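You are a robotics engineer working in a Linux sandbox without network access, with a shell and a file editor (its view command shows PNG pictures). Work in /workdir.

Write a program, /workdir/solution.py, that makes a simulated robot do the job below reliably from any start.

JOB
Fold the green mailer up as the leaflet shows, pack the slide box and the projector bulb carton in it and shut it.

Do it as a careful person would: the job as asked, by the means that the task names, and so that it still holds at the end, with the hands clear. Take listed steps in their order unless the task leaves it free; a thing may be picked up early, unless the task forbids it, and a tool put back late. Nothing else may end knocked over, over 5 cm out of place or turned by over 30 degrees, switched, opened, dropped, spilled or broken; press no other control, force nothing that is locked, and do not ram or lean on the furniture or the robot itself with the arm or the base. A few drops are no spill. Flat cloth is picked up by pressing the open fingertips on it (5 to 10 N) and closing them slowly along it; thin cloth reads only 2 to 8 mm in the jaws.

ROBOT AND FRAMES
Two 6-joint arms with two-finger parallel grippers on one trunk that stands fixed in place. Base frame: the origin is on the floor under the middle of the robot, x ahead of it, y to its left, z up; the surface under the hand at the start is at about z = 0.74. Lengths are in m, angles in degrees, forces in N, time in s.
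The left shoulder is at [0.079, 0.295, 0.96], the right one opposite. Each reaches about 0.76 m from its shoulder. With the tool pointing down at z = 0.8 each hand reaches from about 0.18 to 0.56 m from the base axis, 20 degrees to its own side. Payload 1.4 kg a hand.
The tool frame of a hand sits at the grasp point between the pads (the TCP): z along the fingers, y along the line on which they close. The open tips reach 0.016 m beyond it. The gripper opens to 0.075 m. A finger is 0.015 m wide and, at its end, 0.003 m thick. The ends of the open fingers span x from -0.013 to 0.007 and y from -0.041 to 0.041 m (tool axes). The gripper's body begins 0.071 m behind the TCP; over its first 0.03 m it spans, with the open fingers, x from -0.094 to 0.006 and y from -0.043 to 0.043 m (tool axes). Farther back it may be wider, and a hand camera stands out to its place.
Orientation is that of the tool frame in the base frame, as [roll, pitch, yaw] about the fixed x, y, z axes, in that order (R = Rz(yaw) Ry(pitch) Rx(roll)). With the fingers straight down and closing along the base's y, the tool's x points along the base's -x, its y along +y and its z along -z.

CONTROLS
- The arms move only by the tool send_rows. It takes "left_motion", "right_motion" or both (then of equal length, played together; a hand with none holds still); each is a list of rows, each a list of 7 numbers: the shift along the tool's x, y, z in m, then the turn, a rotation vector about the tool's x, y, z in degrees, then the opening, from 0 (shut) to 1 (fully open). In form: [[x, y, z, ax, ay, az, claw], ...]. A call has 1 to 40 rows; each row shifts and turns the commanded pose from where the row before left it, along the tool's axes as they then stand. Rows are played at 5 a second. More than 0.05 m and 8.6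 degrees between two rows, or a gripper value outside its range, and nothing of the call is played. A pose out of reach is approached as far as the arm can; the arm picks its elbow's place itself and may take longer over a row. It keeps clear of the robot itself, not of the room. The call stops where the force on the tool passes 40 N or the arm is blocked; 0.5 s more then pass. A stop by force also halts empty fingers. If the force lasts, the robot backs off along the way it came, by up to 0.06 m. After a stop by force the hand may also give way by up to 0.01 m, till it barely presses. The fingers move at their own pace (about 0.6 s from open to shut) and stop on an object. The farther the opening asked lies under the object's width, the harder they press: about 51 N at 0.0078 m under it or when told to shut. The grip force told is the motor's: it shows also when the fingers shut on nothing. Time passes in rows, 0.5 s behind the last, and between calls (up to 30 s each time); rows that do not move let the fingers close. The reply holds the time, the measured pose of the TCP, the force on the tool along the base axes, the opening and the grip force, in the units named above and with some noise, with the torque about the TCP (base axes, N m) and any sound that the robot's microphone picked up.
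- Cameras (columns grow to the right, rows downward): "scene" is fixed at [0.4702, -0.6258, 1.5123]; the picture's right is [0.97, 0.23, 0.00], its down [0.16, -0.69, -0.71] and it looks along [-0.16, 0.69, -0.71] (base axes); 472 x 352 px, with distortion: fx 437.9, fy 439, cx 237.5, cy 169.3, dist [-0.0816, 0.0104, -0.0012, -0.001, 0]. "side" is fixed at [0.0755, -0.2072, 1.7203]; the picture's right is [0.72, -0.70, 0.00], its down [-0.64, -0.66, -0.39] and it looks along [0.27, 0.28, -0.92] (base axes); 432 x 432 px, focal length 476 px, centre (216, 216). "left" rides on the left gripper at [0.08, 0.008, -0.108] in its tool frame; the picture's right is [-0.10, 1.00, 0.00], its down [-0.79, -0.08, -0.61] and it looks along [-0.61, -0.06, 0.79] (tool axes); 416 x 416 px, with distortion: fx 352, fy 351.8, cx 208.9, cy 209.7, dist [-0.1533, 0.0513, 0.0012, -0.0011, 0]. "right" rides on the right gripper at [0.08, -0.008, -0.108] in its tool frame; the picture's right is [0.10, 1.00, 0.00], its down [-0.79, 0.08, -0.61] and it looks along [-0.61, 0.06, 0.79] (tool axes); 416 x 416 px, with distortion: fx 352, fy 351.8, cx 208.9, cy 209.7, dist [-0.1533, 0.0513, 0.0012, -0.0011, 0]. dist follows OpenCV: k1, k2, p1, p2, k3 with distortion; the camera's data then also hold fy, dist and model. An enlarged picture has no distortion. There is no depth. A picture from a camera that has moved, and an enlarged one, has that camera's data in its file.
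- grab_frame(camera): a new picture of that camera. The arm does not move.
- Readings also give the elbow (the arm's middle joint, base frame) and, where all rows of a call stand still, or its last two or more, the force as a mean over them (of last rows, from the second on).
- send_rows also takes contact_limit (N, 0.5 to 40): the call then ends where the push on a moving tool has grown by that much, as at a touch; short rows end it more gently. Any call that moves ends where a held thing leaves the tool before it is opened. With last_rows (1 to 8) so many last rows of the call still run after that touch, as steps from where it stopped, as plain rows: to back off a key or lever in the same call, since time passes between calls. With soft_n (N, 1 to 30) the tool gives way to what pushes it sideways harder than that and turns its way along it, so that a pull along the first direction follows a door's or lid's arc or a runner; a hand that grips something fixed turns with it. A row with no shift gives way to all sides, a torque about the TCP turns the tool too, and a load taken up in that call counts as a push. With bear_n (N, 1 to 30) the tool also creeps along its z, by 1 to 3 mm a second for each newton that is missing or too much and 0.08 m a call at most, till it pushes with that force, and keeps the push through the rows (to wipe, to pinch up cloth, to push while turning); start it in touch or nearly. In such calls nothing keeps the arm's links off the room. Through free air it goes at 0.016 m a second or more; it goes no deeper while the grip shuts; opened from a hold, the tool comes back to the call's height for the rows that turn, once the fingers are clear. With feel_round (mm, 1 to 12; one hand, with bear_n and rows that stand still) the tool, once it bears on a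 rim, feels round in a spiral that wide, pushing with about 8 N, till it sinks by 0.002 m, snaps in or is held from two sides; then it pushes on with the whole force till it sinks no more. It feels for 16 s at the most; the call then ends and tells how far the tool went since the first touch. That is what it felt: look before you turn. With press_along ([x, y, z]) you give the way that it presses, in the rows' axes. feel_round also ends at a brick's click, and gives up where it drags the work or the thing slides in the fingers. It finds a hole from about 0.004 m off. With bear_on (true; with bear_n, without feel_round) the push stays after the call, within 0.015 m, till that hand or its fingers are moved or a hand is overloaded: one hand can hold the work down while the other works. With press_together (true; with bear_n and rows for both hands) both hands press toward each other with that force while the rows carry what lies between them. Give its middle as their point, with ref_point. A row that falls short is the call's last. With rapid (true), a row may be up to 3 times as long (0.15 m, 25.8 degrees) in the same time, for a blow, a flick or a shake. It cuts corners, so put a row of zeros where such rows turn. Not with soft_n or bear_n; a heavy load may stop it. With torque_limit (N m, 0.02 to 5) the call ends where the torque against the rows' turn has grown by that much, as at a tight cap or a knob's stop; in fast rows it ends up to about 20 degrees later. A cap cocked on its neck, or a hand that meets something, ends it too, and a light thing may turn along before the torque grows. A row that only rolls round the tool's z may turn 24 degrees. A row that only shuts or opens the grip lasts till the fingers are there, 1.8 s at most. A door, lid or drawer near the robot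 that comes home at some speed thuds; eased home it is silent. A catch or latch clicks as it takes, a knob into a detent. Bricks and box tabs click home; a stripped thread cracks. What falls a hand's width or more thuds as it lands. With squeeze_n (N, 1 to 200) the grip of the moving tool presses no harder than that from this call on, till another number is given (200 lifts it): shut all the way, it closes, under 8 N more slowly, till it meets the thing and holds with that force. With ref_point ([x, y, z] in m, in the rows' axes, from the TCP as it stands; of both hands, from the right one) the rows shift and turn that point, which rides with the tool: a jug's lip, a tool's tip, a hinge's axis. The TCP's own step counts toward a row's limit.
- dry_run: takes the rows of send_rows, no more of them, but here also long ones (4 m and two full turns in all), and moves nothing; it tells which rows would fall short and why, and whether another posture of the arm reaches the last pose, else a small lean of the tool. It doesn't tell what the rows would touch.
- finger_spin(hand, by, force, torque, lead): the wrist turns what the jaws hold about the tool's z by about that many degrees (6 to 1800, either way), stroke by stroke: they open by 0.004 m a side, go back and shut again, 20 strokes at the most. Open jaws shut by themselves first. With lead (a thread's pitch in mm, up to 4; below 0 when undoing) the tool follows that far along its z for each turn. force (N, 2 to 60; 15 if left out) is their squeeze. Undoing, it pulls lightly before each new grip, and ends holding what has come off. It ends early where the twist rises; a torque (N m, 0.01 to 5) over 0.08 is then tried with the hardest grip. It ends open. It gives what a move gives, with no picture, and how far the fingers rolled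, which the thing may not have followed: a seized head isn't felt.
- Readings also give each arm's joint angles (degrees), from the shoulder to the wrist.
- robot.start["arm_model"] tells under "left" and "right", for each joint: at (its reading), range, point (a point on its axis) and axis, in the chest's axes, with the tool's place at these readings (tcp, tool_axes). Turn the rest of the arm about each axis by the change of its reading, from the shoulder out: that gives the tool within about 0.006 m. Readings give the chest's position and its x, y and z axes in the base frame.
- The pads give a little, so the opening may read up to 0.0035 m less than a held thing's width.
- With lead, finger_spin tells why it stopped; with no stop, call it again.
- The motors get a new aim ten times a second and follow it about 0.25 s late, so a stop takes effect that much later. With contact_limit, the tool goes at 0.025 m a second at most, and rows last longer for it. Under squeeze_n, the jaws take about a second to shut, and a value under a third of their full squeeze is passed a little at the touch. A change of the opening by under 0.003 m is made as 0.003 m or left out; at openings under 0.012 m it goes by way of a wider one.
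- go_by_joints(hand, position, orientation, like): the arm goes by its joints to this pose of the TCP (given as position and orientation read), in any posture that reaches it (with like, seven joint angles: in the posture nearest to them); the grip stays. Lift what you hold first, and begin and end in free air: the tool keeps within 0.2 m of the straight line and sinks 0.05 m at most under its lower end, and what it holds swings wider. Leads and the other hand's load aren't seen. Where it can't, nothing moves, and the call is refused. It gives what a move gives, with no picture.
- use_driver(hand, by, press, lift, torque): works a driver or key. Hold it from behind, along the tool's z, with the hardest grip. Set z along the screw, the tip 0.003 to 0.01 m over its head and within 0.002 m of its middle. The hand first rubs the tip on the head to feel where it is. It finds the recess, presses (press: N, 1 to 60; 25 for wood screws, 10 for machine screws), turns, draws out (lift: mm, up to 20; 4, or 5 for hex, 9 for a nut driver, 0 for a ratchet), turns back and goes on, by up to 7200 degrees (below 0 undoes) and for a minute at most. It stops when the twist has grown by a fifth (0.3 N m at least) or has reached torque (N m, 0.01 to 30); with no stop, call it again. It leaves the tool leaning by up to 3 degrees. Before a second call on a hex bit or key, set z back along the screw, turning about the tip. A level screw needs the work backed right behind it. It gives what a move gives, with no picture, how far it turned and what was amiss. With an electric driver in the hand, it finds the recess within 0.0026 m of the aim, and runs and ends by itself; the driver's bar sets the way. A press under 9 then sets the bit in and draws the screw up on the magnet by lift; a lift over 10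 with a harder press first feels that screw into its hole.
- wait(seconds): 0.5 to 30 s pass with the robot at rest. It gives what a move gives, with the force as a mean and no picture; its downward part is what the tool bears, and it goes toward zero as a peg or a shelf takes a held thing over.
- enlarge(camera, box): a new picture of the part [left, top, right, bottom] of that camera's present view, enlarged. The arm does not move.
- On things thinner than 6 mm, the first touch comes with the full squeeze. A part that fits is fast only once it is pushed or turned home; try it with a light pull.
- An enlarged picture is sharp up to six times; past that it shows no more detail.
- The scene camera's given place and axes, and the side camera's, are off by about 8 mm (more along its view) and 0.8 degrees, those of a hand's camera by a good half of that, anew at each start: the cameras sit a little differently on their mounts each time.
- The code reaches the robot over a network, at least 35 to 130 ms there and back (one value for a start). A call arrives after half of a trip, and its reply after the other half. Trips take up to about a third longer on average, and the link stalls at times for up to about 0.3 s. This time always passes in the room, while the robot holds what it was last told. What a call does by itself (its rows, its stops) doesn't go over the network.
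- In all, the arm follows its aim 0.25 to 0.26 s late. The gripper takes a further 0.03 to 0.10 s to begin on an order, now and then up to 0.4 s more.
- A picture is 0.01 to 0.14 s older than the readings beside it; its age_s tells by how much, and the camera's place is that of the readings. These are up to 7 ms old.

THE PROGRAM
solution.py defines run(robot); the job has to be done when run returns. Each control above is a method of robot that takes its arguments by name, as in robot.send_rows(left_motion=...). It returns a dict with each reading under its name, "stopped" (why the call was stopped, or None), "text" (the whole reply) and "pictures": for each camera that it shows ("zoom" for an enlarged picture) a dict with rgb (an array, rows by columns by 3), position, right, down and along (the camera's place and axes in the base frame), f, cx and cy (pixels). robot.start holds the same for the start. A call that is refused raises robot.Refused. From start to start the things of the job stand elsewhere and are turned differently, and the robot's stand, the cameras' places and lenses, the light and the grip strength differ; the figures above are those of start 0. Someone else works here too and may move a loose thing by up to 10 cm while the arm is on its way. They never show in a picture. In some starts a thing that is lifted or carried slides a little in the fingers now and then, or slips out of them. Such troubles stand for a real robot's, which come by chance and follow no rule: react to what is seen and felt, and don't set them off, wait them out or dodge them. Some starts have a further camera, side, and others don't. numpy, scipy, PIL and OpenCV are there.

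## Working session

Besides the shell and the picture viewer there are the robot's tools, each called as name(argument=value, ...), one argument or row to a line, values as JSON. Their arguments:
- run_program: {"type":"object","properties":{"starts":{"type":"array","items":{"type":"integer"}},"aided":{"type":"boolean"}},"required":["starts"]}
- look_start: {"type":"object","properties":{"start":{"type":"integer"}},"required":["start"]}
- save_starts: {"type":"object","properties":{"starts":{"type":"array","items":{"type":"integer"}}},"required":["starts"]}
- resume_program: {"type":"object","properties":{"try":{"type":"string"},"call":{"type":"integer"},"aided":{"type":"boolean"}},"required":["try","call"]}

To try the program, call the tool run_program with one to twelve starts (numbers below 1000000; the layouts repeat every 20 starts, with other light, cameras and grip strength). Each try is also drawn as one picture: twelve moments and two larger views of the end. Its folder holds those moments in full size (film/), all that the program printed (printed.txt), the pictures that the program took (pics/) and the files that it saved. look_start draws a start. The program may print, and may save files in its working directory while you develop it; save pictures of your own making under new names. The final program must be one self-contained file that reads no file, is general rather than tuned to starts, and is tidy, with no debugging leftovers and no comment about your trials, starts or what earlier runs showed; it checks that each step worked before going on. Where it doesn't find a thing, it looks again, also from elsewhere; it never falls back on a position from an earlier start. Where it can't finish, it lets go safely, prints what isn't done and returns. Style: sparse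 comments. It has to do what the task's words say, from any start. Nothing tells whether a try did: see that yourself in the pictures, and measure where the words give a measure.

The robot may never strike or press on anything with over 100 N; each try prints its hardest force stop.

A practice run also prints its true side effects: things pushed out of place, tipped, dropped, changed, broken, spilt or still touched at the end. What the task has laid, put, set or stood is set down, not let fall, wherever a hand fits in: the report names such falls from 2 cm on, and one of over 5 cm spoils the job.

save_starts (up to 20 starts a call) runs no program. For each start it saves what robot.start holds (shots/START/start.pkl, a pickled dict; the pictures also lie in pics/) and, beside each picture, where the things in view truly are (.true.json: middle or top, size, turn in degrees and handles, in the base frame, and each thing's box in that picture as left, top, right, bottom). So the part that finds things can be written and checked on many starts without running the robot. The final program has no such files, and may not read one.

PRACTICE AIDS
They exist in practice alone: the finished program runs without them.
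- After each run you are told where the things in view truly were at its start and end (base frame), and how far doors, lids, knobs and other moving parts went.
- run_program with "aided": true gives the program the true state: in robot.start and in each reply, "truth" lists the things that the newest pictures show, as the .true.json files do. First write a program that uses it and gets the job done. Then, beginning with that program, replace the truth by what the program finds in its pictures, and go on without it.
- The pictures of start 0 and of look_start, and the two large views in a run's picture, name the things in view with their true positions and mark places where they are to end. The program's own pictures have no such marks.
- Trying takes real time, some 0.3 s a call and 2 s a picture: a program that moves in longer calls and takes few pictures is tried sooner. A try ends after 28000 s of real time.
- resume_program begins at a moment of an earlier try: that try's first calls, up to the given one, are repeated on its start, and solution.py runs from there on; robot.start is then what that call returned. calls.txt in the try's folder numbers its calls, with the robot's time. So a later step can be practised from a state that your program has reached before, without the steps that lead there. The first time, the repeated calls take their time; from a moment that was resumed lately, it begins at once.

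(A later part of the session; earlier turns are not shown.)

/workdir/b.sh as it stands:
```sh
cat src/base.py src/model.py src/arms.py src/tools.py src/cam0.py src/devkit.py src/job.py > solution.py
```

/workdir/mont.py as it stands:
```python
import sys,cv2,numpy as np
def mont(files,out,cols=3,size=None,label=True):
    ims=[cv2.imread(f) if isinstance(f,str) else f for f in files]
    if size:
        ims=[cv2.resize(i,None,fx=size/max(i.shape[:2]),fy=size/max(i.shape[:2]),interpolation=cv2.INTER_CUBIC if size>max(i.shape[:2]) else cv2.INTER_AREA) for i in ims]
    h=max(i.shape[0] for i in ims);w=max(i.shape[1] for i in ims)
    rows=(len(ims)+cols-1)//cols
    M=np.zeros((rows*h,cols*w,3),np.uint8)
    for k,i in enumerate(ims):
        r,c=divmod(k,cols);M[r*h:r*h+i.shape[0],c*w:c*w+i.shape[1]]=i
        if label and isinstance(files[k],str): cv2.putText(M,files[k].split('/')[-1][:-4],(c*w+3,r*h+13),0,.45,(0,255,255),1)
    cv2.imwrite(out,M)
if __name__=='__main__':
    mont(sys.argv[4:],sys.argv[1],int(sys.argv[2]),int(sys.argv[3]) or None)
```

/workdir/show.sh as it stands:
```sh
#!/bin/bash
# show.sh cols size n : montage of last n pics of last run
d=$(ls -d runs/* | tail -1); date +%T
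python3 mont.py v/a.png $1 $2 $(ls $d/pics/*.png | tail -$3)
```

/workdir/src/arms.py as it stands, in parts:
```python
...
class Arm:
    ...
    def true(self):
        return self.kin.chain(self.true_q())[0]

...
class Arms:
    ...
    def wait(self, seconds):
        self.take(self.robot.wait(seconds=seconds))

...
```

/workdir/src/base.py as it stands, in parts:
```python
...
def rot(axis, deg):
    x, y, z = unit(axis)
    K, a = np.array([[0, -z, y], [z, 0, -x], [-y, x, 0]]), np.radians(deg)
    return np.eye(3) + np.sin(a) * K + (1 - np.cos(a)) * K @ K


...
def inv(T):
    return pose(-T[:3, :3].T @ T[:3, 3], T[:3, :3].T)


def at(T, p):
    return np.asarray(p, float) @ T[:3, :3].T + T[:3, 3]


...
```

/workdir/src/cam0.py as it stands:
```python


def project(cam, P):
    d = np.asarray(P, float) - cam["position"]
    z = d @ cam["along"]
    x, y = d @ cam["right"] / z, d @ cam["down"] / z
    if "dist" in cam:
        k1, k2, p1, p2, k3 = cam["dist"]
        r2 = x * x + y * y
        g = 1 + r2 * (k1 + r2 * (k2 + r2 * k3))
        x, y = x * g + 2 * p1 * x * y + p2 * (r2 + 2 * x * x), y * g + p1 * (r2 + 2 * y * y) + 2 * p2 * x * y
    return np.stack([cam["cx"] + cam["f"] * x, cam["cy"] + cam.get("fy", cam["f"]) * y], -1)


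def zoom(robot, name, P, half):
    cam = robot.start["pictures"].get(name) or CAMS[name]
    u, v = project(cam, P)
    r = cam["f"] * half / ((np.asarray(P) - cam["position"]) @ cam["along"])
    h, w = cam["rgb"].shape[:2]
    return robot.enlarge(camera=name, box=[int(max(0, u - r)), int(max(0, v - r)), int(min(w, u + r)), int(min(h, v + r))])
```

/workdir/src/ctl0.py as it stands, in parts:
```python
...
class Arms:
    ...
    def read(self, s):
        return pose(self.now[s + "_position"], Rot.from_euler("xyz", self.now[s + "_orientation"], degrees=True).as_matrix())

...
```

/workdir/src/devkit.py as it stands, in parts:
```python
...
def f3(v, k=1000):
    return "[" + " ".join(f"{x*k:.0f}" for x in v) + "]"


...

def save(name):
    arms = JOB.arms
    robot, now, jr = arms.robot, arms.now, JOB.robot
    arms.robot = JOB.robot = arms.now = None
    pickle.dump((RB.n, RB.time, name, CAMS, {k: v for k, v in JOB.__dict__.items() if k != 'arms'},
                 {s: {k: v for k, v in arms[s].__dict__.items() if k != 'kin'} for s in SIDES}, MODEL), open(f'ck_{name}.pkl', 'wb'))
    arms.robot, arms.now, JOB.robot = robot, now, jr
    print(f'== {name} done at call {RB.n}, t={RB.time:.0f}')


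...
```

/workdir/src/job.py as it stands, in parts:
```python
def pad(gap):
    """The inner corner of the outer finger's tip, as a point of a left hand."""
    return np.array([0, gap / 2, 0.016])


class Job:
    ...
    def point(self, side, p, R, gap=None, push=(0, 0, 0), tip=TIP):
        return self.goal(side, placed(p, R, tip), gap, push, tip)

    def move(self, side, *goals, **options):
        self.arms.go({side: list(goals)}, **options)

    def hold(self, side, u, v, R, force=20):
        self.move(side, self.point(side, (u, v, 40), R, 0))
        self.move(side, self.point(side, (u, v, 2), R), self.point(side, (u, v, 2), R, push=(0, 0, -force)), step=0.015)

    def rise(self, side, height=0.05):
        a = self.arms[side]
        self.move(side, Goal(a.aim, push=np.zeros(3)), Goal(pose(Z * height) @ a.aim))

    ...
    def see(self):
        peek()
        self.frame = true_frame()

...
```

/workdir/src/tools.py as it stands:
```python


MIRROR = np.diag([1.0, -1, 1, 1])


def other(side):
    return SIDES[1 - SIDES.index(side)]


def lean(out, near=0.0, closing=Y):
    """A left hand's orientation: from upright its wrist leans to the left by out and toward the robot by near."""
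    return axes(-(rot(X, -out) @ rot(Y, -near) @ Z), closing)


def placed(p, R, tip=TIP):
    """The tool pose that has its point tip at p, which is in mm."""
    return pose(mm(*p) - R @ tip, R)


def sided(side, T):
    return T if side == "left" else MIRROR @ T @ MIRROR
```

run_program(
  starts=[18],
  aided=true,
)

```text
start 18: the program ran to its end; ended at 65 s after 28 calls; force stops 0; side effects: ml box is still touched; picture: runs/027_start18/film.png
truly, at the start (base frame, m): green mailer middle [0.336, -0.103, 0.741], turned -91.0 degrees; slide box middle [0.49, 0.253, 0.749], turned -8.0 degrees; green mailer inside top [0.34, -0.103, 0.743], turned -91.0 degrees; projector bulb carton middle [0.543, -0.367, 0.749], turned -74.0 degrees; pump strainer middle [0.375, 0.65, 0.904], turned -90.0 degrees; pump housing middle [0.384, 0.642, 0.869], turned -90.0 degrees; pump gasket middle [0.375, 0.65, 0.841], turned -90.0 degrees; scrap tray middle [0.45, 0.415, 0.754], turned -90.0 degrees; worn impeller middle [0.27, 0.46, 0.753], turned -90.0 degrees; pump motor middle [0.375, 0.65, 0.828], turned -90.0 degrees; knurled panel nut middle [0.26, -0.551, 0.755], turned -90.0 degrees; knurled panel nut middle [0.26, -0.609, 0.755], turned -90.0 degrees; cartridge fuse middle [0.321, -0.58, 0.761], turned -90.0 degrees; cartridge fuse middle [0.369, -0.58, 0.761], turned -90.0 degrees; fuse parts board middle [0.35, -0.58, 0.752], turned -90.0 degrees; main plug middle [0.44, -0.58, 0.772], turned -90.0 degrees
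truly, at the end (base frame, m): green mailer middle [0.325, -0.052, 0.741], turned -97.0 degrees; slide box middle [0.49, 0.253, 0.749], turned -8.0 degrees; green mailer inside top [0.329, -0.052, 0.743], turned -97.0 degrees; projector bulb carton middle [0.543, -0.367, 0.749], turned -74.0 degrees; green mailer front wall middle [0.242, -0.042, 0.742], turned to 0.1 degrees (shut 90.0, open 0.0); green mailer right front ear middle [0.231, -0.144, 0.742], turned to 0.1 degrees (shut 90.0, open 0.0); green mailer right outer wall middle [0.312, -0.167, 0.742], turned to 0.1 degrees (shut 90.0, open 0.0); green mailer right wall top middle [0.308, -0.203, 0.742], turned to -0.0 degrees (shut 90.0, open 0.0); green mailer back wall middle [0.409, -0.061, 0.742], turned to -0.0 degrees (shut 90.0, open 0.0); green mailer right back ear middle [0.395, -0.163, 0.742], turned to 0.1 degrees (shut 90.0, open 0.0); green mailer left back ear middle [0.419, 0.041, 0.742], turned to 0.1 degrees (shut 90.0, open 0.0); green mailer left wall top middle [0.343, 0.099, 0.742], turned to 0.0 degrees (shut 90.0, open 0.0); green mailer left inner wall middle [0.347, 0.134, 0.742], turned to 0.0 degrees (shut 90.0, open 0.0); green mailer right inner wall middle [0.304, -0.237, 0.742], turned to 0.0 degrees (shut 90.0, open 0.0); green mailer left front ear middle [0.255, 0.06, 0.742], turned to 0.0 degrees (shut 90.0, open 0.0); green mailer left outer wall middle [0.339, 0.063, 0.742], turned to 0.0 degrees (shut 90.0, open 0.0)
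truly, parts that move: green mailer back wall turns from 90 (shut) to 0 (open) degrees: -0 at the start, -0.1 to -0 on the way, -0 at the end; green mailer front wall turns from 90 (shut) to 0 (open) degrees: 0 at the start, 0 to 0.1 on the way, 0.1 at the end; green mailer right outer wall turns from 90 (shut) to 0 (open) degrees: -0 at the start, -0 to 0.1 on the way, 0.1 at the end; green mailer left outer wall turns from 90 (shut) to 0 (open) degrees: -0 at the start, -0 to -0 on the way, 0 at the end; green mailer right back ear turns from 90 (shut) to 0 (open) degrees: 0 at the start, 0 to 0.1 on the way, 0.1 at the end; green mailer right front ear turns from 90 (shut) to 0 (open) degrees: -0 at the start, -0 to 0.1 on the way, 0.1 at the end; green mailer left back ear turns from 90 (shut) to 0 (open) degrees: 0 at the start, 0 to 0.1 on the way, 0.1 at the end; green mailer left front ear turns from 90 (shut) to 0 (open) degrees: -0 at the start, -0 to -0 on the way, 0 at the end
== survey done at call 0, t=0
dragged  | [0.32, -0.048, 0.741] y-2 t0
== square done at call 5, t=9
pry0 l [176 110 9] e [-2 3 -1] [0 1 0] g40.3 Lliwi=2 | [0.32, -0.048, 0.742] y-2 t0
pry1 l [176 104 36] e [-2 -15 2] [-2 -0 -1] g40.0 Lliwi=1 | [0.32, -0.048, 0.742] y-2 t0
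pry2 l [176 119 19] e [0 -1 1] [-0 -0 0] g40.0 Lliwi=1 | [0.32, -0.048, 0.742] y-2 t0
held r [-42 -30 2] e [-1 -1 -1] [-0 0 -0] g0.0 Lliwi=1 | [0.32, -0.048, 0.741] y-2 t0
== lift_wing done at call 14, t=32
under l [176 104 14] e [-1 1 -2] [1 0 -0] g34.0 Lliwi=1 | [0.325, -0.052, 0.741] y-7 t0
in l [162 78 64] e [-1 -1 -0] [-0 0 0] g34.0 Lliwi=1 | [0.325, -0.052, 0.741] y-7 t0
pinched l [169 82 51] e [-0 -0 1] [-0 -0 -0] g0.0 Lliwi=1 | [0.325, -0.052, 0.741] y-7 t0
(45, -18, 15) l [153 82 77] e [-7 -4 7] [-2 2 -1] g0.0 Lliwi=1 | [0.325, -0.052, 0.741] y-7 t0
(87, -60, 15) l [110 82 96] e [-17 -3 1] [-1 5 -1] g0.0 Lliwi=1 | [0.325, -0.052, 0.741] y-7 t0
(120, -60, 10) l [49 82 112] e [-24 -1 -12] [1 6 -1] g0.0  | [0.325, -0.052, 0.741] y-7 t0
(150, -60, 0) l [-5 82 96] e [-22 5 -19] [2 7 -0] g0.0  | [0.325, -0.052, 0.741] y-7 t0
waited l [-5 82 96] e [-22 4 -19] [2 7 -0] g0.0  | [0.325, -0.052, 0.741] y-7 t0
back l [95 82 115] e [-1 0 0] [-0 0 0] g0.0 Lliwi=1 | [0.325, -0.052, 0.741] y-7 t0
free l [86 149 123] e [-0 -0 -1] [-0 0 -0] g20.0  | [0.325, -0.052, 0.741] y-7 t0
== back_wall done at call 28, t=65
```

```bash
cd /workdir; for r in 016 020 022 023; do echo "--- $r"; sed -n '/^def main/,$p' runs/${r}_start18/solution.py | cut -c1-260 | head -24; head -14 runs/${r}_start18/printed.txt | cut -c1-170; done
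```

```text
--- 016
def main(robot):
    setup(robot)
    a=A['left']; b=A['right']; rng=np.random.default_rng(0); out=[]
    for i in range(300):
        y=rng.uniform(-.15,.25); z=rng.choice([rng.uniform(.75,.8),rng.uniform(.75,1.0)])
        R=rndR(rng,a,[.33,y,z])
        Ts=[pose([.4,y,.92],R),pose([.4,y,z],R)]+[pose([x,y,z],R) for x in np.arange(.39,.05,-.01)]
        r=robot.dry_run(left_motion=rows_for(a.cmd,Ts))
        out.append((Ts,None,r['text']))
    for i in range(400):
        p=np.array([rng.uniform(.33,.45),rng.uniform(-.1,.05),rng.uniform(.76,.85)])
        Rb=rndR(rng,b,p,50); B=pose(p,Rb)
        e=p+[rng.uniform(-.06,.06),0,rng.uniform(-.03,.06)]
        R=rndR(rng,a,e+[0,.08,0],60)
        Ts=[pose(e+[0,.3,0.05],R)]+[pose(e+[0,y,0],R) for y in np.arange(.3,-.06,-.01)]
        r=robot.dry_run(left_motion=rows_for(a.cmd,Ts),right_motion=rows_for(b.cmd,[B]*len(Ts)))
        out.append((Ts,B,r['text']))
    pickle.dump(out,open('dry.pkl','wb'))
    for o in out[:3]+out[-4:]: print(o[2][-250:])
left hand would fall short: row 1, 2, 3, 4, 25, 26, 27, 28, 29, 30, 31, 32, 33, 34, 35, 36 (row 1: joint 4 at its end (1 is at the shoulder); short by 0.272 m and 58.0 de
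left hand would fall short: row 1, 20, 21, 22, 23, 24, 25, 26, 27, 28, 29, 30, 31, 32, 33, 34, 35, 36 (row 1: joint 4 at its end (1 is at the shoulder); short by 0.25 m a
 2, 10, 11, 12, 13, 14, 15, 16, 17, 18, 19, 20, 21, 22, 23, 24, 25, 26, 27, 28, 29, 30, 31, 32, 33, 34, 35, 36 (row 1: the arm can't take that pose from this posture; sho
left hand would fall short: row 27, 28, 29, 30, 31, 32, 33, 34, 35, 36, 37 (row 27: the arm would meet the other arm; short by 0.009 m and 0.0 degrees; another posture of
left hand would fall short: row 18, 19, 20, 21, 22, 23, 24, 25, 26, 27, 28, 29, 30, 31, 32, 33, 34, 35, 36, 37 (row 18: the arm would meet the other arm; short by 0.004 m
left hand would fall short: row 21, 22, 23, 24, 25, 26, 27, 28, 29, 30, 31, 32, 33, 34, 35, 36, 37 (row 21: the arm would meet the other arm; short by 0.01 m and 0.0 degr
left hand would fall short: row 31, 32, 33, 34, 35, 36, 37 (row 31: the arm would meet the other arm; short by 0.01 m and 0.0 degrees; another posture of the arm reaches 
--- 020
def main(robot):
    setup(robot)
    Rr=axes(tilt(Y,35),Y); u=172
    A['right'].push=np.array([0,0,-20.]); A['right'].aim=G([165,0,1.5],Rr).T; A['right'].cmd=A['right'].command(A['right'].aim,A['right'].push)[0]
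    R=axes(tilt(-Y,55),Y); gap=.05; off=np.array([0,gap/2+.001,.016])
    def arc(r,a,t=0):
        c,s=np.cos(np.radians(a)),np.sin(np.radians(a))
        return [u,72+r*c-t*s,r*s+t*c]
    A.go(left=G([u,145,25],R,off,gap)); A.go(left=G([u,138,-1],R,off,push=(0,0,-2)),step=.005,hold=2); log('down','left',off)
    A.go(left=G([u,112,-1],R,off,push=(0,-1,-2)),step=.005,hold=2); log('in','left',off)
    A.go(left=G(arc(40,20),R,off),step=.005,hold=2); log('up','left',off)
    look((u,100,20),.12)
    A.go(left=G([u,145,10],R,off),step=.01,hold=2); log('out','left',off)
    A.go(left=G([u,145,5],R,gap=0)); A.go(left=G([u,110,3],R),step=.01)
    for a in (40,55,70,90,110,130,150):
        A.go(left=[G(arc(40,b,-2),R) for b in range(10 if a==40 else a-40,a+1,5)]+[G(arc(40,a,-2),R,push=2*np.array([0,-np.sin(np.radians(a)),np.cos(np.radians(a))]))],hold=2); log(f'b{a}','left')
        if a==90:
            A.take(robot.wait(seconds=10)); log(' 10s','left')
        A.go(left=[G(arc(40,b,-4),R) for b in range(a,max(a-61,5),-10)],hold=2); log(f'  rel','left')
        if a in (70,150):
            A.take(robot.wait(seconds=20)); log(' 20s','left')
    look((u,100,20),.12)
down [172.0 138.0 -1.0] [173.2 142.1 -3.0] F [1.5 1.3 2.1] Lliwi=4 | [0.336, -0.103, 0.742] y-1 t0
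in [172.0 112.0 -1.0] [174.3 120.3 -2.8] F [-5.9 3.4 2.4] Lliwi=11 | [0.336, -0.103, 0.742] y-1 t0
up [172.0 109.6 13.7] [173.1 117.7 2.5] F [2.8 1.0 -2.1] Lliwi=16 | [0.336, -0.103, 0.742] y-1 t0
out [172.0 145.0 10.0] [171.9 143.9 7.2] F [3.5 0.0 -0.9] Lliwi=6 | [0.336, -0.103, 0.742] y-1 t0
b40 [172.0 103.9 24.2] [171.6 98.0 33.2] F [-0.0 -0.3 -0.6] Lliwi=6 | [0.336, -0.103, 0.742] y-1 t0
  rel [172.0 112.1 3.0] [171.3 110.7 7.4] F [-2.0 0.4 0.7] Lliwi=6 | [0.336, -0.103, 0.742] y-1 t0
b55 [172.0 96.6 31.6] [170.9 89.5 39.2] F [3.6 -0.5 -1.0] Lliwi=6 | [0.336, -0.103, 0.742] y-1 t0
  rel [172.0 111.7 6.5] [171.3 109.9 10.5] F [-0.2 0.3 0.1] Lliwi=6 | [0.336, -0.103, 0.742] y-1 t0
b70 [172.0 87.6 36.9] [169.7 80.4 45.1] F [-2.6 0.9 0.2] Lliwi=6 | [0.336, -0.103, 0.742] y-1 t0
  rel [172.0 112.1 3.0] [170.8 110.6 6.7] F [-3.9 0.5 1.3] Lliwi=6 | [0.336, -0.103, 0.742] y-1 t0
 20s [172.0 112.1 3.0] [171.6 110.6 6.6] F [-1.4 0.1 0.6] Lliwi=6 | [0.336, -0.103, 0.742] y-1 t0
b90 [172.0 74.0 40.0] [169.6 67.8 46.6] F [-0.9 0.2 0.0] Lliwi=6 | [0.336, -0.103, 0.742] y-1 t0
 10s [172.0 74.0 40.0] [169.7 67.6 46.7] F [-0.8 0.3 0.2] Lliwi=6 | [0.336, -0.103, 0.742] y-1 t0
  rel [172.0 108.6 16.5] [172.9 106.8 21.8] F [-1.3 -0.2 0.1] Lliwi=6 | [0.336, -0.103, 0.742] y-1 t0
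--- 022
def main(robot):
    setup(robot)
    Rr=axes(tilt(Y,35),Y)
    R=axes(tilt(-Y,18)+.15*X,Y); off=np.array([0,-.0025,.016])
    u=172; W='left lid wing'
    def arc(r,a,t=0):
        c,s=np.cos(np.radians(a)),np.sin(np.radians(a))
        return [u,72+r*c-t*s,r*s+t*c]
    def F(a,n,t):
        c,s=np.cos(np.radians(a)),np.sin(np.radians(a))
        return (0,-n*c-t*s,-n*s+t*c)
    A.go(left=G([u,136,70],R,off,0),right=G([u-10,0,120],Rr,gap=0))
    A.go(right=G([u-10,0,10],Rr)); A.go(right=[G([u-10,0,1.5],Rr),G([u-10,0,1.5],Rr,push=(0,0,-20))],step=.005,hold=2); log('hold','right')
    relocate()
    A.go(left=G([u,136,10],R,off)); A.go(left=G([u,136,0],R,off,push=(0,0,-3)),step=.005,hold=2); log('down','left',off)
    A.go(left=[G([u,128,0],R,off,push=(0,-2,-3)),G([u,128,0],R,off,push=(0,-9,-3))],step=.003,hold=2); log('in','left',off)
    A.go(left=[G(arc(56,b),R,off,push=F(b,9,b/12)) for b in (5,10,15,20)],step=.004); log(f'a20','left',off)
    for i in range(3):
        A.take(robot.wait(seconds=1)); log('1s','left',off)
    A.go(left=[G(arc(56,20),R,off),G([u,145,20],R,off)],step=.01); log('off','left',off)
    R=axes(tilt(-Y,55),Y); gap=.05; off=np.array([0,gap/2+.001,.016])
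    A.go(left=G([u,145,25],R,off,gap)); A.go(left=G([u,138,-1],R,off,push=(0,0,-2)),step=.005,hold=2); log('down','left',off)
    A.go(left=G([u,112,-1],R,off,push=(0,-1,-2)),step=.005,hold=2); log('in','left',off)
    A.go(left=G(arc(40,30),R,off,push=F(30,0,2)),step=.005,hold=2); log('up','left',off)
hold [162.0 -0.0 1.5] [163.3 -2.5 -0.1] F [-0.0 -1.3 21.1]  | [0.336, -0.103, 0.742] y-1 t0
down [172.0 136.0 -0.0] [167.6 136.1 -1.2] F [0.8 0.2 3.8]  | [0.336, -0.103, 0.742] y-1 t0
in [172.0 128.0 -0.0] [165.6 127.3 -0.9] F [-4.4 11.3 2.9]  | [0.336, -0.103, 0.742] y-1 t0
a20 [172.0 124.6 19.2] [166.4 72.4 35.4] F [-5.1 2.6 1.7]  | [0.336, -0.103, 0.742] y-1 t0
1s [172.0 124.6 19.2] [166.3 71.8 36.1] F [-0.5 -0.0 0.2]  | [0.336, -0.103, 0.742] y-1 t0
1s [172.0 124.6 19.2] [166.4 71.8 36.1] F [-0.5 -0.1 -0.1]  | [0.336, -0.103, 0.742] y-1 t0
1s [172.0 124.6 19.2] [166.4 71.8 36.2] F [-0.5 -0.1 0.2]  | [0.336, -0.103, 0.742] y-1 t0
off [172.0 145.0 20.0] [170.6 145.7 18.3] F [3.8 -1.5 -0.4]  | [0.336, -0.103, 0.742] y-1 t0
down [172.0 138.0 -1.0] [170.2 141.4 -3.6] F [-5.7 2.0 4.1]  | [0.336, -0.103, 0.742] y-1 t0
in [172.0 112.0 -1.0] [178.9 130.0 -2.8] F [-1.6 7.0 4.2]  | [0.336, -0.103, 0.742] y-1 t0
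up [172.0 106.6 20.0] [170.9 98.0 30.3] F [-0.7 -0.1 -0.5]  | [0.336, -0.103, 0.742] y-1 t0
out [172.0 145.0 10.0] [170.1 145.3 7.2] F [2.3 -0.5 -1.4]  | [0.336, -0.103, 0.742] y-1 t0
b40 [172.0 103.9 24.2] [169.8 97.8 32.6] F [-0.8 0.3 -0.6]  | [0.336, -0.103, 0.742] y-1 t0
--- 023
def main(robot):
    setup(robot)
    Rr=axes(tilt(Y,35),Y)
    R=axes(tilt(-Y,18)+.15*X,Y); off=np.array([0,-.0025,.016])
    u=172; W='left lid wing'
    def arc(r,a,t=0):
        c,s=np.cos(np.radians(a)),np.sin(np.radians(a))
        return [u,72+r*c-t*s,r*s+t*c]
    def F(a,n,t):
        c,s=np.cos(np.radians(a)),np.sin(np.radians(a))
        return (0,-n*c-t*s,-n*s+t*c)
    L=pickle.load(open('/workdir/runs/019_start18/log.pkl','rb'))
    for k in SIDES: A[k].cmd=L[-1][0][k]
    R=axes(tilt(-Y,55),Y); gap=.05; off=np.array([0,gap/2+.001,.016])
    A.go(left=G([u,145,25],R,off,gap)); A.go(left=G([u,138,-1],R,off,push=(0,0,-2)),step=.005,hold=2); log('down','left',off)
    A.go(left=G([u,112,-1],R,off,push=(0,-1,-2)),step=.005,hold=2); log('in','left',off)
    A.go(left=G(arc(40,30),R,off,push=F(30,0,2)),step=.005,hold=2); log('up','left',off)
    A.go(left=[G(arc(40,0),R,off),G([u,145,10],R,off)],step=.01,hold=2); log('out','left',off)
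    A.go(left=G([u,145,2],R,gap=0)); A.go(left=G([u,110,2],R),step=.01)
    for a in (40,55,70,90,110,130,150):
        A.go(left=[G(arc(40,b,-2),R) for b in range(10 if a==40 else a-40,a+1,5)]+[G(arc(40,a,-2),R,push=F(a,0,2))],hold=2); log(f'b{a}','left')
        if ang(W)<20: break
        if a==90:
            A.take(robot.wait(seconds=10)); log(' 10s','left')
down [172.0 138.0 -1.0] [171.3 142.0 -3.4] F [-3.0 1.5 3.7] Lliwi=4 | [0.336, -0.103, 0.742] y-1 t0
in [172.0 112.0 -1.0] [175.1 120.8 -2.6] F [-1.1 3.2 2.2] Lliwi=10 | [0.336, -0.103, 0.742] y-1 t0
up [172.0 106.6 20.0] [171.0 106.9 19.1] F [-1.7 0.7 -2.5] Lliwi=37 | [0.336, -0.103, 0.742] y-1 t0
out [172.0 145.0 10.0] [170.6 145.3 8.9] F [0.2 -0.4 -1.0] Lliwi=16 | [0.336, -0.103, 0.742] y-1 t0
b40 [172.0 103.9 24.2] [171.1 103.1 23.5] F [0.0 1.0 -2.9] Lliwi=48 | [0.336, -0.103, 0.742] y-1 t0
  rel [172.0 112.1 3.0] [171.3 114.4 1.4] F [-2.2 0.5 0.5] Lliwi=24 | [0.336, -0.103, 0.742] y-1 t0
b55 [172.0 96.6 31.6] [169.4 97.4 26.4] F [-1.4 1.7 -2.2] Lliwi=57 | [0.336, -0.103, 0.742] y-1 t0
  rel [172.0 111.7 6.5] [172.3 112.3 5.0] F [1.6 -0.1 -0.3] Lliwi=29 | [0.336, -0.103, 0.742] y-1 t0
b70 [172.0 87.6 36.9] [169.7 88.7 32.5] F [-0.6 1.5 -1.4] Lliwi=73 | [0.336, -0.103, 0.742] y-1 t0
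  rel [172.0 112.1 3.0] [171.2 111.4 5.6] F [-2.1 -0.1 1.2] Lliwi=35 | [0.336, -0.103, 0.742] y-1 t0
 20s [172.0 112.1 3.0] [171.4 111.8 5.1] F [-0.9 0.0 0.5] Lliwi=35 | [0.336, -0.103, 0.742] y-1 t0
b90 [172.0 74.0 40.0] [171.3 72.9 39.6] F [0.5 1.4 -0.0] Lliwi=96 | [0.336, -0.103, 0.742] y-1 t0
 10s [172.0 74.0 40.0] [171.0 72.4 39.6] F [-0.1 1.5 0.3] Lliwi=97 | [0.336, -0.103, 0.742] y-1 t0
  rel [172.0 111.0 9.9] [171.1 110.3 11.2] F [0.3 -0.4 -0.0] Lliwi=56 | [0.336, -0.103, 0.742] y-1 t0
```

```bash
cd /workdir; cat > exp.py <<'E'


def ang(n):
    v=[t['now'] for t in RB.truth if t['name']=='green mailer '+n]
    return v[0] if v else float('nan')


def trial(self, tilt, N, top, gap=.04, press=2, pic=False, side='left'):
    R=lean(tilt); edge=np.array([176,128,0.]); inward=-Y; tip=pad(gap); reach=56
    a=self.arms[side]
    def pos(): return at(inv(self.frame)@a.true(),tip)*1000
    self.move(side, self.point(side, edge-9*inward+12*Z, R, gap, tip=tip))
    self.move(side, self.point(side, edge-9*inward, R, push=-press*Z, tip=tip), self.point(side, edge, R, push=N*inward-press*Z, tip=tip), step=.005, rest=1)
    s=f"t{tilt} N{N}: {f3(pos(),1)}{ang('left lid wing'):.1f}"
    if pic: RB.enlarge(camera='left',box=[200,150,400,350])
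    for b in np.radians(np.arange(0,top+1,3)):
        radial, across = inward*np.cos(b)-Z*np.sin(b), inward*np.sin(b)+Z*np.cos(b)
        self.move(side,self.point(side, edge+reach*(inward-radial), R, push=N*radial+across*b, tip=tip))
        p=pos(); s+=f" ({p[1]:.1f},{p[2]:.1f}){ang('left lid wing'):.1f}"
        if p[1]<118: break
    self.move(side,self.point(side, edge-15*inward+15*Z, R, tip=tip))
    print(s,f"rest {ang('left lid wing'):.1f}")


def test(self):
    self.hold("right", 150, 40, lean(40, 15, X))
    self.see()
    for tilt,N in ((28,3.5),(28,7),(15,3.5),(15,7),(5,5),(40,5)):
        trial(self,tilt,N,12,pic=N==7)
Job.test=test; Job.STAGES="survey square test".split()
E
echo 'cat src/base.py src/model.py src/arms.py src/tools.py src/cam0.py src/devkit.py src/job.py exp.py > solution.py' > b.sh; sh b.sh
```

```text
(no output)
```

resume_program(
  try="027_start18",
  call=5,
  aided=true,
)

```text
start 18: the program crashed; ended at 10 s after 0 calls; force stops 0; side effects: none; picture: runs/028_start18/film.png
truly, at the start (base frame, m): green mailer middle [0.336, -0.103, 0.741], turned -91.0 degrees; slide box middle [0.49, 0.253, 0.749], turned -8.0 degrees; green mailer inside top [0.34, -0.103, 0.743], turned -91.0 degrees; projector bulb carton middle [0.543, -0.367, 0.749], turned -74.0 degrees; pump strainer middle [0.375, 0.65, 0.904], turned -90.0 degrees; pump housing middle [0.384, 0.642, 0.869], turned -90.0 degrees; pump gasket middle [0.375, 0.65, 0.841], turned -90.0 degrees; scrap tray middle [0.45, 0.415, 0.754], turned -90.0 degrees; worn impeller middle [0.27, 0.46, 0.753], turned -90.0 degrees; pump motor middle [0.375, 0.65, 0.828], turned -90.0 degrees; knurled panel nut middle [0.26, -0.551, 0.755],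 turned -90.0 degrees; knurled panel nut middle [0.26, -0.609, 0.755], turned -90.0 degrees; cartridge fuse middle [0.321, -0.58, 0.761], turned -90.0 degrees; cartridge fuse middle [0.369, -0.58, 0.761], turned -90.0 degrees; fuse parts board middle [0.35, -0.58, 0.752], turned -90.0 degrees; main plug middle [0.44, -0.58, 0.772], turned -90.0 degrees
truly, at the end (base frame, m): green mailer middle [0.32, -0.048, 0.741], turned -92.0 degrees; slide box middle [0.49, 0.253, 0.749], turned -8.0 degrees; green mailer inside top [0.324, -0.048, 0.743], turned -92.0 degrees; projector bulb carton middle [0.543, -0.367, 0.749], turned -74.0 degrees; green mailer front wall middle [0.236, -0.046, 0.742], turned to 0.1 degrees (shut 90.0, open 0.0); green mailer left outer wall middle [0.323, 0.068, 0.742], turned to 0.0 degrees (shut 90.0, open 0.0); green mailer back wall middle [0.404, -0.051, 0.741], turned to 0.0 degrees (shut 90.0, open 0.0); green mailer left front ear middle [0.24, 0.057, 0.742], turned to 0.0 degrees (shut 90.0, open 0.0); green mailer left back ear middle [0.405, 0.052, 0.742], turned to 0.1 degrees (shut 90.0, open 0.0); green mailer left wall top middle [0.324, 0.103, 0.742], turned to 0.0 degrees (shut 90.0, open 0.0); green mailer right outer wall middle [0.316, -0.164, 0.742], turned to 0.0 degrees (shut 90.0, open 0.0); green mailer right front ear middle [0.234, -0.148, 0.742], turned to 0.1 degrees (shut 90.0, open 0.0); green mailer right back ear middle [0.399, -0.153, 0.742], turned to 0.1 degrees (shut 90.0, open 0.0); green mailer left inner wall middle [0.325, 0.138, 0.742], turned to 0.0 degrees (shut 90.0, open 0.0); green mailer lid middle [0.486, -0.053, 0.741], turned to -0.0 degrees (shut 90.0, open 0.0); green mailer right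 wall top middle [0.315, -0.2, 0.742], turned to -0.0 degrees (shut 90.0, open 0.0)
truly, parts that move: green mailer back wall turns from 90 (shut) to 0 (open) degrees: -0 at the start, -0 to -0 on the way, 0 at the end; green mailer front wall turns from 90 (shut) to 0 (open) degrees: 0 at the start, 0 to 0.1 on the way, 0.1 at the end; green mailer right outer wall turns from 90 (shut) to 0 (open) degrees: -0 at the start, -0 to -0 on the way, 0 at the end; green mailer left outer wall turns from 90 (shut) to 0 (open) degrees: -0 at the start, -0 to -0 on the way, 0 at the end; green mailer right back ear turns from 90 (shut) to 0 (open) degrees: 0 at the start, 0 to 0.1 on the way, 0.1 at the end; green mailer right front ear turns from 90 (shut) to 0 (open) degrees: -0 at the start, -0 to 0.1 on the way, 0.1 at the end; green mailer left back ear turns from 90 (shut) to 0 (open) degrees: 0 at the start, 0 to 0.1 on the way, 0.1 at the end; green mailer left front ear turns from 90 (shut) to 0 (open) degrees: -0 at the start, -0 to -0 on the way, 0 at the end
Traceback (most recent call last):
  File "solution.py", line 512, in run
    done = begin(robot, Job)
  File "solution.py", line 381, in begin
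    n, _, done, CAMS, job, arms, MODEL = best
    ^^^^^^^^^^^^^^^^^^^^^^^^^^^^^^^^^^
TypeError: cannot unpack non-iterable NoneType object
```

```bash
cd /workdir; python3 - <<'E'
s=open('src/devkit.py').read()
s=s.replace("def save(name):\n    arms = JOB.arms\n","def save(name):\n    arms = JOB.arms\n    arms.wait(0.5)\n")
open('src/devkit.py','w').write(s)
E
sh b.sh
```

```text
(no output)
```

run_program(
  starts=[18],
  aided=true,
)

```text
start 18: the program ran to its end; ended at 53 s after 45 calls; force stops 0; side effects: ml box lid is still touched; picture: runs/029_start18/film.png
truly, at the start (base frame, m): green mailer middle [0.336, -0.103, 0.741], turned -91.0 degrees; slide box middle [0.49, 0.253, 0.749], turned -8.0 degrees; green mailer inside top [0.34, -0.103, 0.743], turned -91.0 degrees; projector bulb carton middle [0.543, -0.367, 0.749], turned -74.0 degrees; pump strainer middle [0.375, 0.65, 0.904], turned -90.0 degrees; pump housing middle [0.384, 0.642, 0.869], turned -90.0 degrees; pump gasket middle [0.375, 0.65, 0.841], turned -90.0 degrees; scrap tray middle [0.45, 0.415, 0.754], turned -90.0 degrees; worn impeller middle [0.27, 0.46, 0.753], turned -90.0 degrees; pump motor middle [0.375, 0.65, 0.828], turned -90.0 degrees; knurled panel nut middle [0.26, -0.551, 0.755], turned -90.0 degrees; knurled panel nut middle [0.26, -0.609, 0.755], turned -90.0 degrees; cartridge fuse middle [0.321, -0.58, 0.761], turned -90.0 degrees; cartridge fuse middle [0.369, -0.58, 0.761], turned -90.0 degrees; fuse parts board middle [0.35, -0.58, 0.752], turned -90.0 degrees; main plug middle [0.44, -0.58, 0.772], turned -90.0 degrees
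truly, at the end (base frame, m): green mailer middle [0.321, -0.051, 0.742], turned -92.0 degrees; slide box middle [0.49, 0.253, 0.749], turned -8.0 degrees; green mailer inside top [0.325, -0.051, 0.743], turned -92.0 degrees; projector bulb carton middle [0.543, -0.367, 0.749], turned -74.0 degrees; green mailer left lid wing middle [0.491, 0.038, 0.741], turned to -0.0 degrees (shut 90.0, open 0.0); green mailer right lid wing middle [0.484, -0.153, 0.742], turned to 0.2 degrees (shut 90.0, open 0.0); green mailer lid middle [0.488, -0.057, 0.741], turned to 0.1 degrees (shut 90.0, open 0.0); green mailer right back ear middle [0.4, -0.157, 0.742], turned to 0.2 degrees (shut 90.0, open 0.0); green mailer back wall middle [0.406, -0.054, 0.742], turned to -0.0 degrees (shut 90.0, open 0.0); green mailer left back ear middle [0.408, 0.048, 0.742], turned to 0.0 degrees (shut 90.0, open 0.0); green mailer tuck flap middle [0.566, -0.06, 0.742], turned to 0.1 degrees (shut 90.0, open 0.0); green mailer right outer wall middle [0.317, -0.167, 0.742], turned to 0.0 degrees (shut 90.0, open 0.0); green mailer right wall top middle [0.316, -0.203, 0.742], turned to 0.0 degrees (shut 90.0, open 0.0); green mailer left outer wall middle [0.326, 0.065, 0.742], turned to -0.0 degrees (shut 90.0, open 0.0); green mailer left wall top middle [0.327, 0.101, 0.742], turned to -0.0 degrees (shut 90.0, open 0.0); green mailer left inner wall middle [0.329, 0.136, 0.742], turned to 0.0 degrees (shut 90.0, open 0.0)
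truly, parts that move: green mailer back wall turns from 90 (shut) to 0 (open) degrees: -0 at the start, -0 to -0 on the way, -0 at the end; green mailer front wall turns from 90 (shut) to 0 (open) degrees: 0 at the start, 0 to 0.1 on the way, 0.1 at the end; green mailer right outer wall turns from 90 (shut) to 0 (open) degrees: -0 at the start, -0 to -0 on the way, 0 at the end; green mailer left outer wall turns from 90 (shut) to 0 (open) degrees: -0 at the start, -0 to -0 on the way, -0 at the end; green mailer right back ear turns from 90 (shut) to 0 (open) degrees: 0 at the start, 0 to 0.2 on the way, 0.2 at the end; green mailer right front ear turns from 90 (shut) to 0 (open) degrees: -0 at the start, -0 to -0 on the way, 0 at the end; green mailer left back ear turns from 90 (shut) to 0 (open) degrees: 0 at the start, 0 to 0 on the way, 0 at the end; green mailer left front ear turns from 90 (shut) to 0 (open) degrees: -0 at the start, -0 to -0 on the way, 0 at the end
== survey done at call 1, t=1
dragged  | [0.321, -0.051, 0.742] y-2 t0
== square done at call 7, t=12
t28 N3.5: [171 131 -2]-0.0 (130.5,-2.0)0.0 (130.8,-0.5)0.7 (130.5,1.5)2.8 (130.5,3.0)4.2 (113.0,10.3)0.8 rest 0.8
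t28 N7: [171 129 -2]0.0 (129.0,-0.7)0.8 (129.1,-0.4)0.5 (128.8,1.9)2.2 (128.9,3.5)4.7 (129.0,3.9)4.9 rest 0.6
t15 N3.5: [173 130 -3]0.6 (130.1,-1.8)1.3 (129.8,1.6)3.7 (129.6,2.9)5.1 (130.1,4.4)6.7 (128.8,9.3)11.2 rest -0.0
t15 N7: [172 128 -2]-0.0 (128.4,-2.1)0.1 (128.4,1.4)3.8 (128.2,3.0)4.7 (128.3,4.1)5.2 (127.5,9.0)10.3 rest -0.0
TROUBLE the left hand cannot reach [0.501 0.061 0.771] ([25. 81. 20. 77. 85. 23.])
end  | [0.321, -0.051, 0.742] y-2 t0
```

```bash
cd /workdir; ./show.sh 2 500 2
```

```text
22:04:46
```

View /workdir/v/a.png

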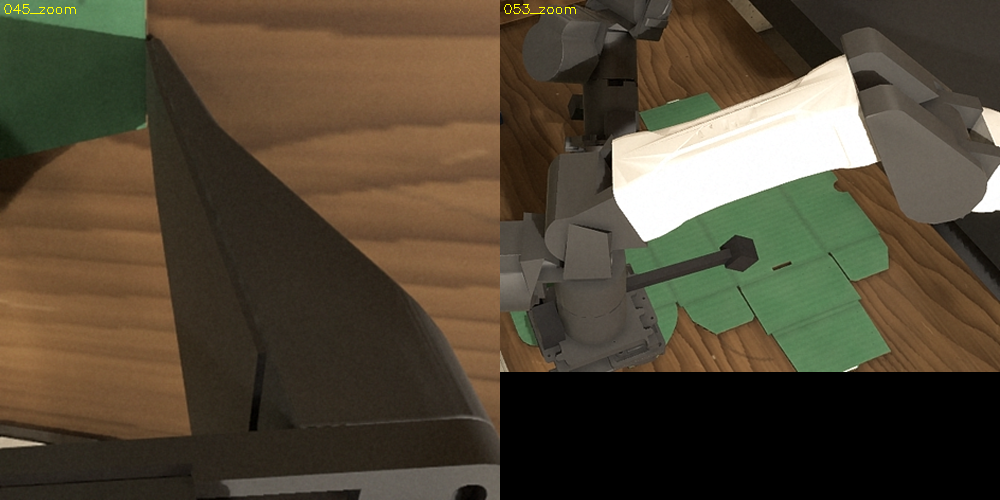

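```bash
cd /workdir; cat > exp.py <<'E'


def ang(n):
    v=[t['now'] for t in RB.truth if t['name']=='green mailer '+n]
    return v[0] if v else float('nan')


def trial(self, R, N, top, gap=.04, press=3, side='left', edge=(176,128,0), inward=-Y, reach=56, name='left lid wing'):
    edge=np.array(edge,float); tip=pad(gap)
    a=self.arms[side]
    def pos(): return at(sided(side,inv(self.frame)@a.true()),tip)*1000
    self.move(side, self.point(side, edge-9*inward+42*Z, R, gap, tip=tip), self.point(side, edge-9*inward+12*Z, R, gap, tip=tip))
    self.move(side, self.point(side, edge-9*inward, R, push=-press*Z, tip=tip), self.point(side, edge, R, push=N*inward-press*Z, tip=tip), step=.005, rest=1)
    s=f"{name} N{N}: {f3(pos(),1)}{ang(name):.1f}"
    for b in np.radians(np.arange(6,top+1,6)):
        radial, across = inward*np.cos(b)-Z*np.sin(b), inward*np.sin(b)+Z*np.cos(b)
        self.move(side,self.point(side, edge+reach*(inward-radial), R, push=N*radial+across*b*2, tip=tip),step=.003)
        p=pos(); s+=f" ({(p-edge)@inward:.1f},{p[2]:.1f}){ang(name):.1f}"
        if ang(name)<np.degrees(b)/3: break
    else:
        for i in range(3):
            self.arms.wait(1); s+=f" {ang(name):.1f}"
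    self.move(side,self.point(side, edge-15*inward+25*Z, R, tip=tip))
    print(s,f"rest {ang(name):.1f}")
    self.rise(side)


def test(self):
    self.hold("right", 150, 40, lean(40, 15, X))
    self.see()
    trial(self,lean(8,12),5,36)
    self.rise('right'); self.hold('right',20,50,lean(35,15,X))
    trial(self,lean(0,8,-X)@rot(Z,180) if 0 else lean(0,8,X)@np.eye(3),5,0) if 0 else 0
    trial(self,lean(15),5,36,edge=(80,127.2,0),reach=47,name='left back ear')
    trial(self,lean(3),5,36,edge=(-80,127.2,0),reach=47,name='left front ear')
    self.rise('right'); self.move('right',self.point('right',(100,200,100),lean(20)))
    self.hold("left", 150, 40, lean(40, 15, X))
    trial(self,lean(15),7,36,side='right',name='right lid wing')
    
Job.test=test; Job.STAGES="survey square test".split()
E
sh b.sh
```

```text
(no output)
```

resume_program(
  try="029_start18",
  call=7,
  aided=true,
)

```text
start 18: the program ran to its end; ended at 73 s after 39 calls; force stops 0; side effects: none; picture: runs/030_start18/film.png
truly, at the start (base frame, m): green mailer middle [0.336, -0.103, 0.741], turned -91.0 degrees; slide box middle [0.49, 0.253, 0.749], turned -8.0 degrees; green mailer inside top [0.34, -0.103, 0.743], turned -91.0 degrees; projector bulb carton middle [0.543, -0.367, 0.749], turned -74.0 degrees; pump strainer middle [0.375, 0.65, 0.904], turned -90.0 degrees; pump housing middle [0.384, 0.642, 0.869], turned -90.0 degrees; pump gasket middle [0.375, 0.65, 0.841], turned -90.0 degrees; scrap tray middle [0.45, 0.415, 0.754], turned -90.0 degrees; worn impeller middle [0.27, 0.46, 0.753], turned -90.0 degrees; pump motor middle [0.375, 0.65, 0.828], turned -90.0 degrees; knurled panel nut middle [0.26, -0.551, 0.755], turned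 -90.0 degrees; knurled panel nut middle [0.26, -0.609, 0.755], turned -90.0 degrees; cartridge fuse middle [0.321, -0.58, 0.761], turned -90.0 degrees; cartridge fuse middle [0.369, -0.58, 0.761], turned -90.0 degrees; fuse parts board middle [0.35, -0.58, 0.752], turned -90.0 degrees; main plug middle [0.44, -0.58, 0.772], turned -90.0 degrees
truly, at the end (base frame, m): green mailer middle [0.322, -0.051, 0.742], turned -92.0 degrees; slide box middle [0.49, 0.253, 0.749], turned -8.0 degrees; green mailer inside top [0.326, -0.052, 0.743], turned -92.0 degrees; projector bulb carton middle [0.543, -0.367, 0.749], turned -74.0 degrees; green mailer lid middle [0.489, -0.057, 0.742], turned to 0.0 degrees (shut 90.0, open 0.0); green mailer left lid wing middle [0.492, 0.039, 0.742], turned to 0.2 degrees (shut 90.0, open 0.0); green mailer back wall middle [0.407, -0.054, 0.742], turned to -0.0 degrees (shut 90.0, open 0.0); green mailer left back ear middle [0.408, 0.048, 0.744], turned to 7.5 degrees (shut 90.0, open 0.0); green mailer tuck flap middle [0.567, -0.06, 0.742], turned to 0.0 degrees (shut 90.0, open 0.0); green mailer right lid wing middle [0.485, -0.153, 0.742], turned to 0.2 degrees (shut 90.0, open 0.0); green mailer right inner wall middle [0.316, -0.238, 0.742], turned to -0.0 degrees (shut 90.0, open 0.0); green mailer right back ear middle [0.402, -0.157, 0.742], turned to 0.1 degrees (shut 90.0, open 0.0); green mailer right wall top middle [0.317, -0.203, 0.742], turned to 0.0 degrees (shut 90.0, open 0.0); green mailer left outer wall middle [0.326, 0.065, 0.742], turned to 0.0 degrees (shut 90.0, open 0.0); green mailer right outer wall middle [0.319, -0.167, 0.742], turned to 0.0 degrees (shut 90.0, open 0.0); green mailer left wall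 top middle [0.328, 0.1, 0.742], turned to -0.0 degrees (shut 90.0, open 0.0)
truly, parts that move: green mailer back wall turns from 90 (shut) to 0 (open) degrees: -0 at the start, -0 to -0 on the way, -0 at the end; green mailer front wall turns from 90 (shut) to 0 (open) degrees: 0 at the start, 0 to 0.1 on the way, 0 at the end; green mailer right outer wall turns from 90 (shut) to 0 (open) degrees: -0 at the start, -0 to 0.1 on the way, 0 at the end; green mailer left outer wall turns from 90 (shut) to 0 (open) degrees: -0 at the start, -0 to -0 on the way, 0 at the end; green mailer right back ear turns from 90 (shut) to 0 (open) degrees: 0 at the start, 0 to 0.1 on the way, 0.1 at the end; green mailer right front ear turns from 90 (shut) to 0 (open) degrees: -0 at the start, -0 to -0 on the way, 0 at the end; green mailer left back ear turns from 90 (shut) to 0 (open) degrees: 0 at the start, 0 to 22.9 on the way, 7.5 at the end; green mailer left front ear turns from 90 (shut) to 0 (open) degrees: -0 at the start, -0 to 30.5 on the way, 12.6 at the end
left lid wing N5: [174 129 -1]0.0 (-1.2,0.9)0.0 rest -0.0
left back ear N5: [76 129 -1]-0.0 (-1.6,2.0)2.4 (-1.5,6.0)8.2 (-0.6,9.7)12.7 (0.4,14.0)17.4 (2.1,17.7)22.9 (11.1,24.6)7.5 rest 7.5
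left front ear N5: [-82 127 1]0.3 (-0.0,3.9)3.9 (0.6,8.7)9.6 (1.2,12.8)14.0 (2.1,15.6)18.2 (4.6,21.5)25.8 (6.3,25.1)30.3 30.4 30.5 30.5 rest 12.6
TROUBLE a move ended early: stopped in row 7 (left hand): the arm was blocked (hand on something outside); the commanded pose is now the measured one
end Lbaea=8 | [0.322, -0.051, 0.742] y-2 t0
```

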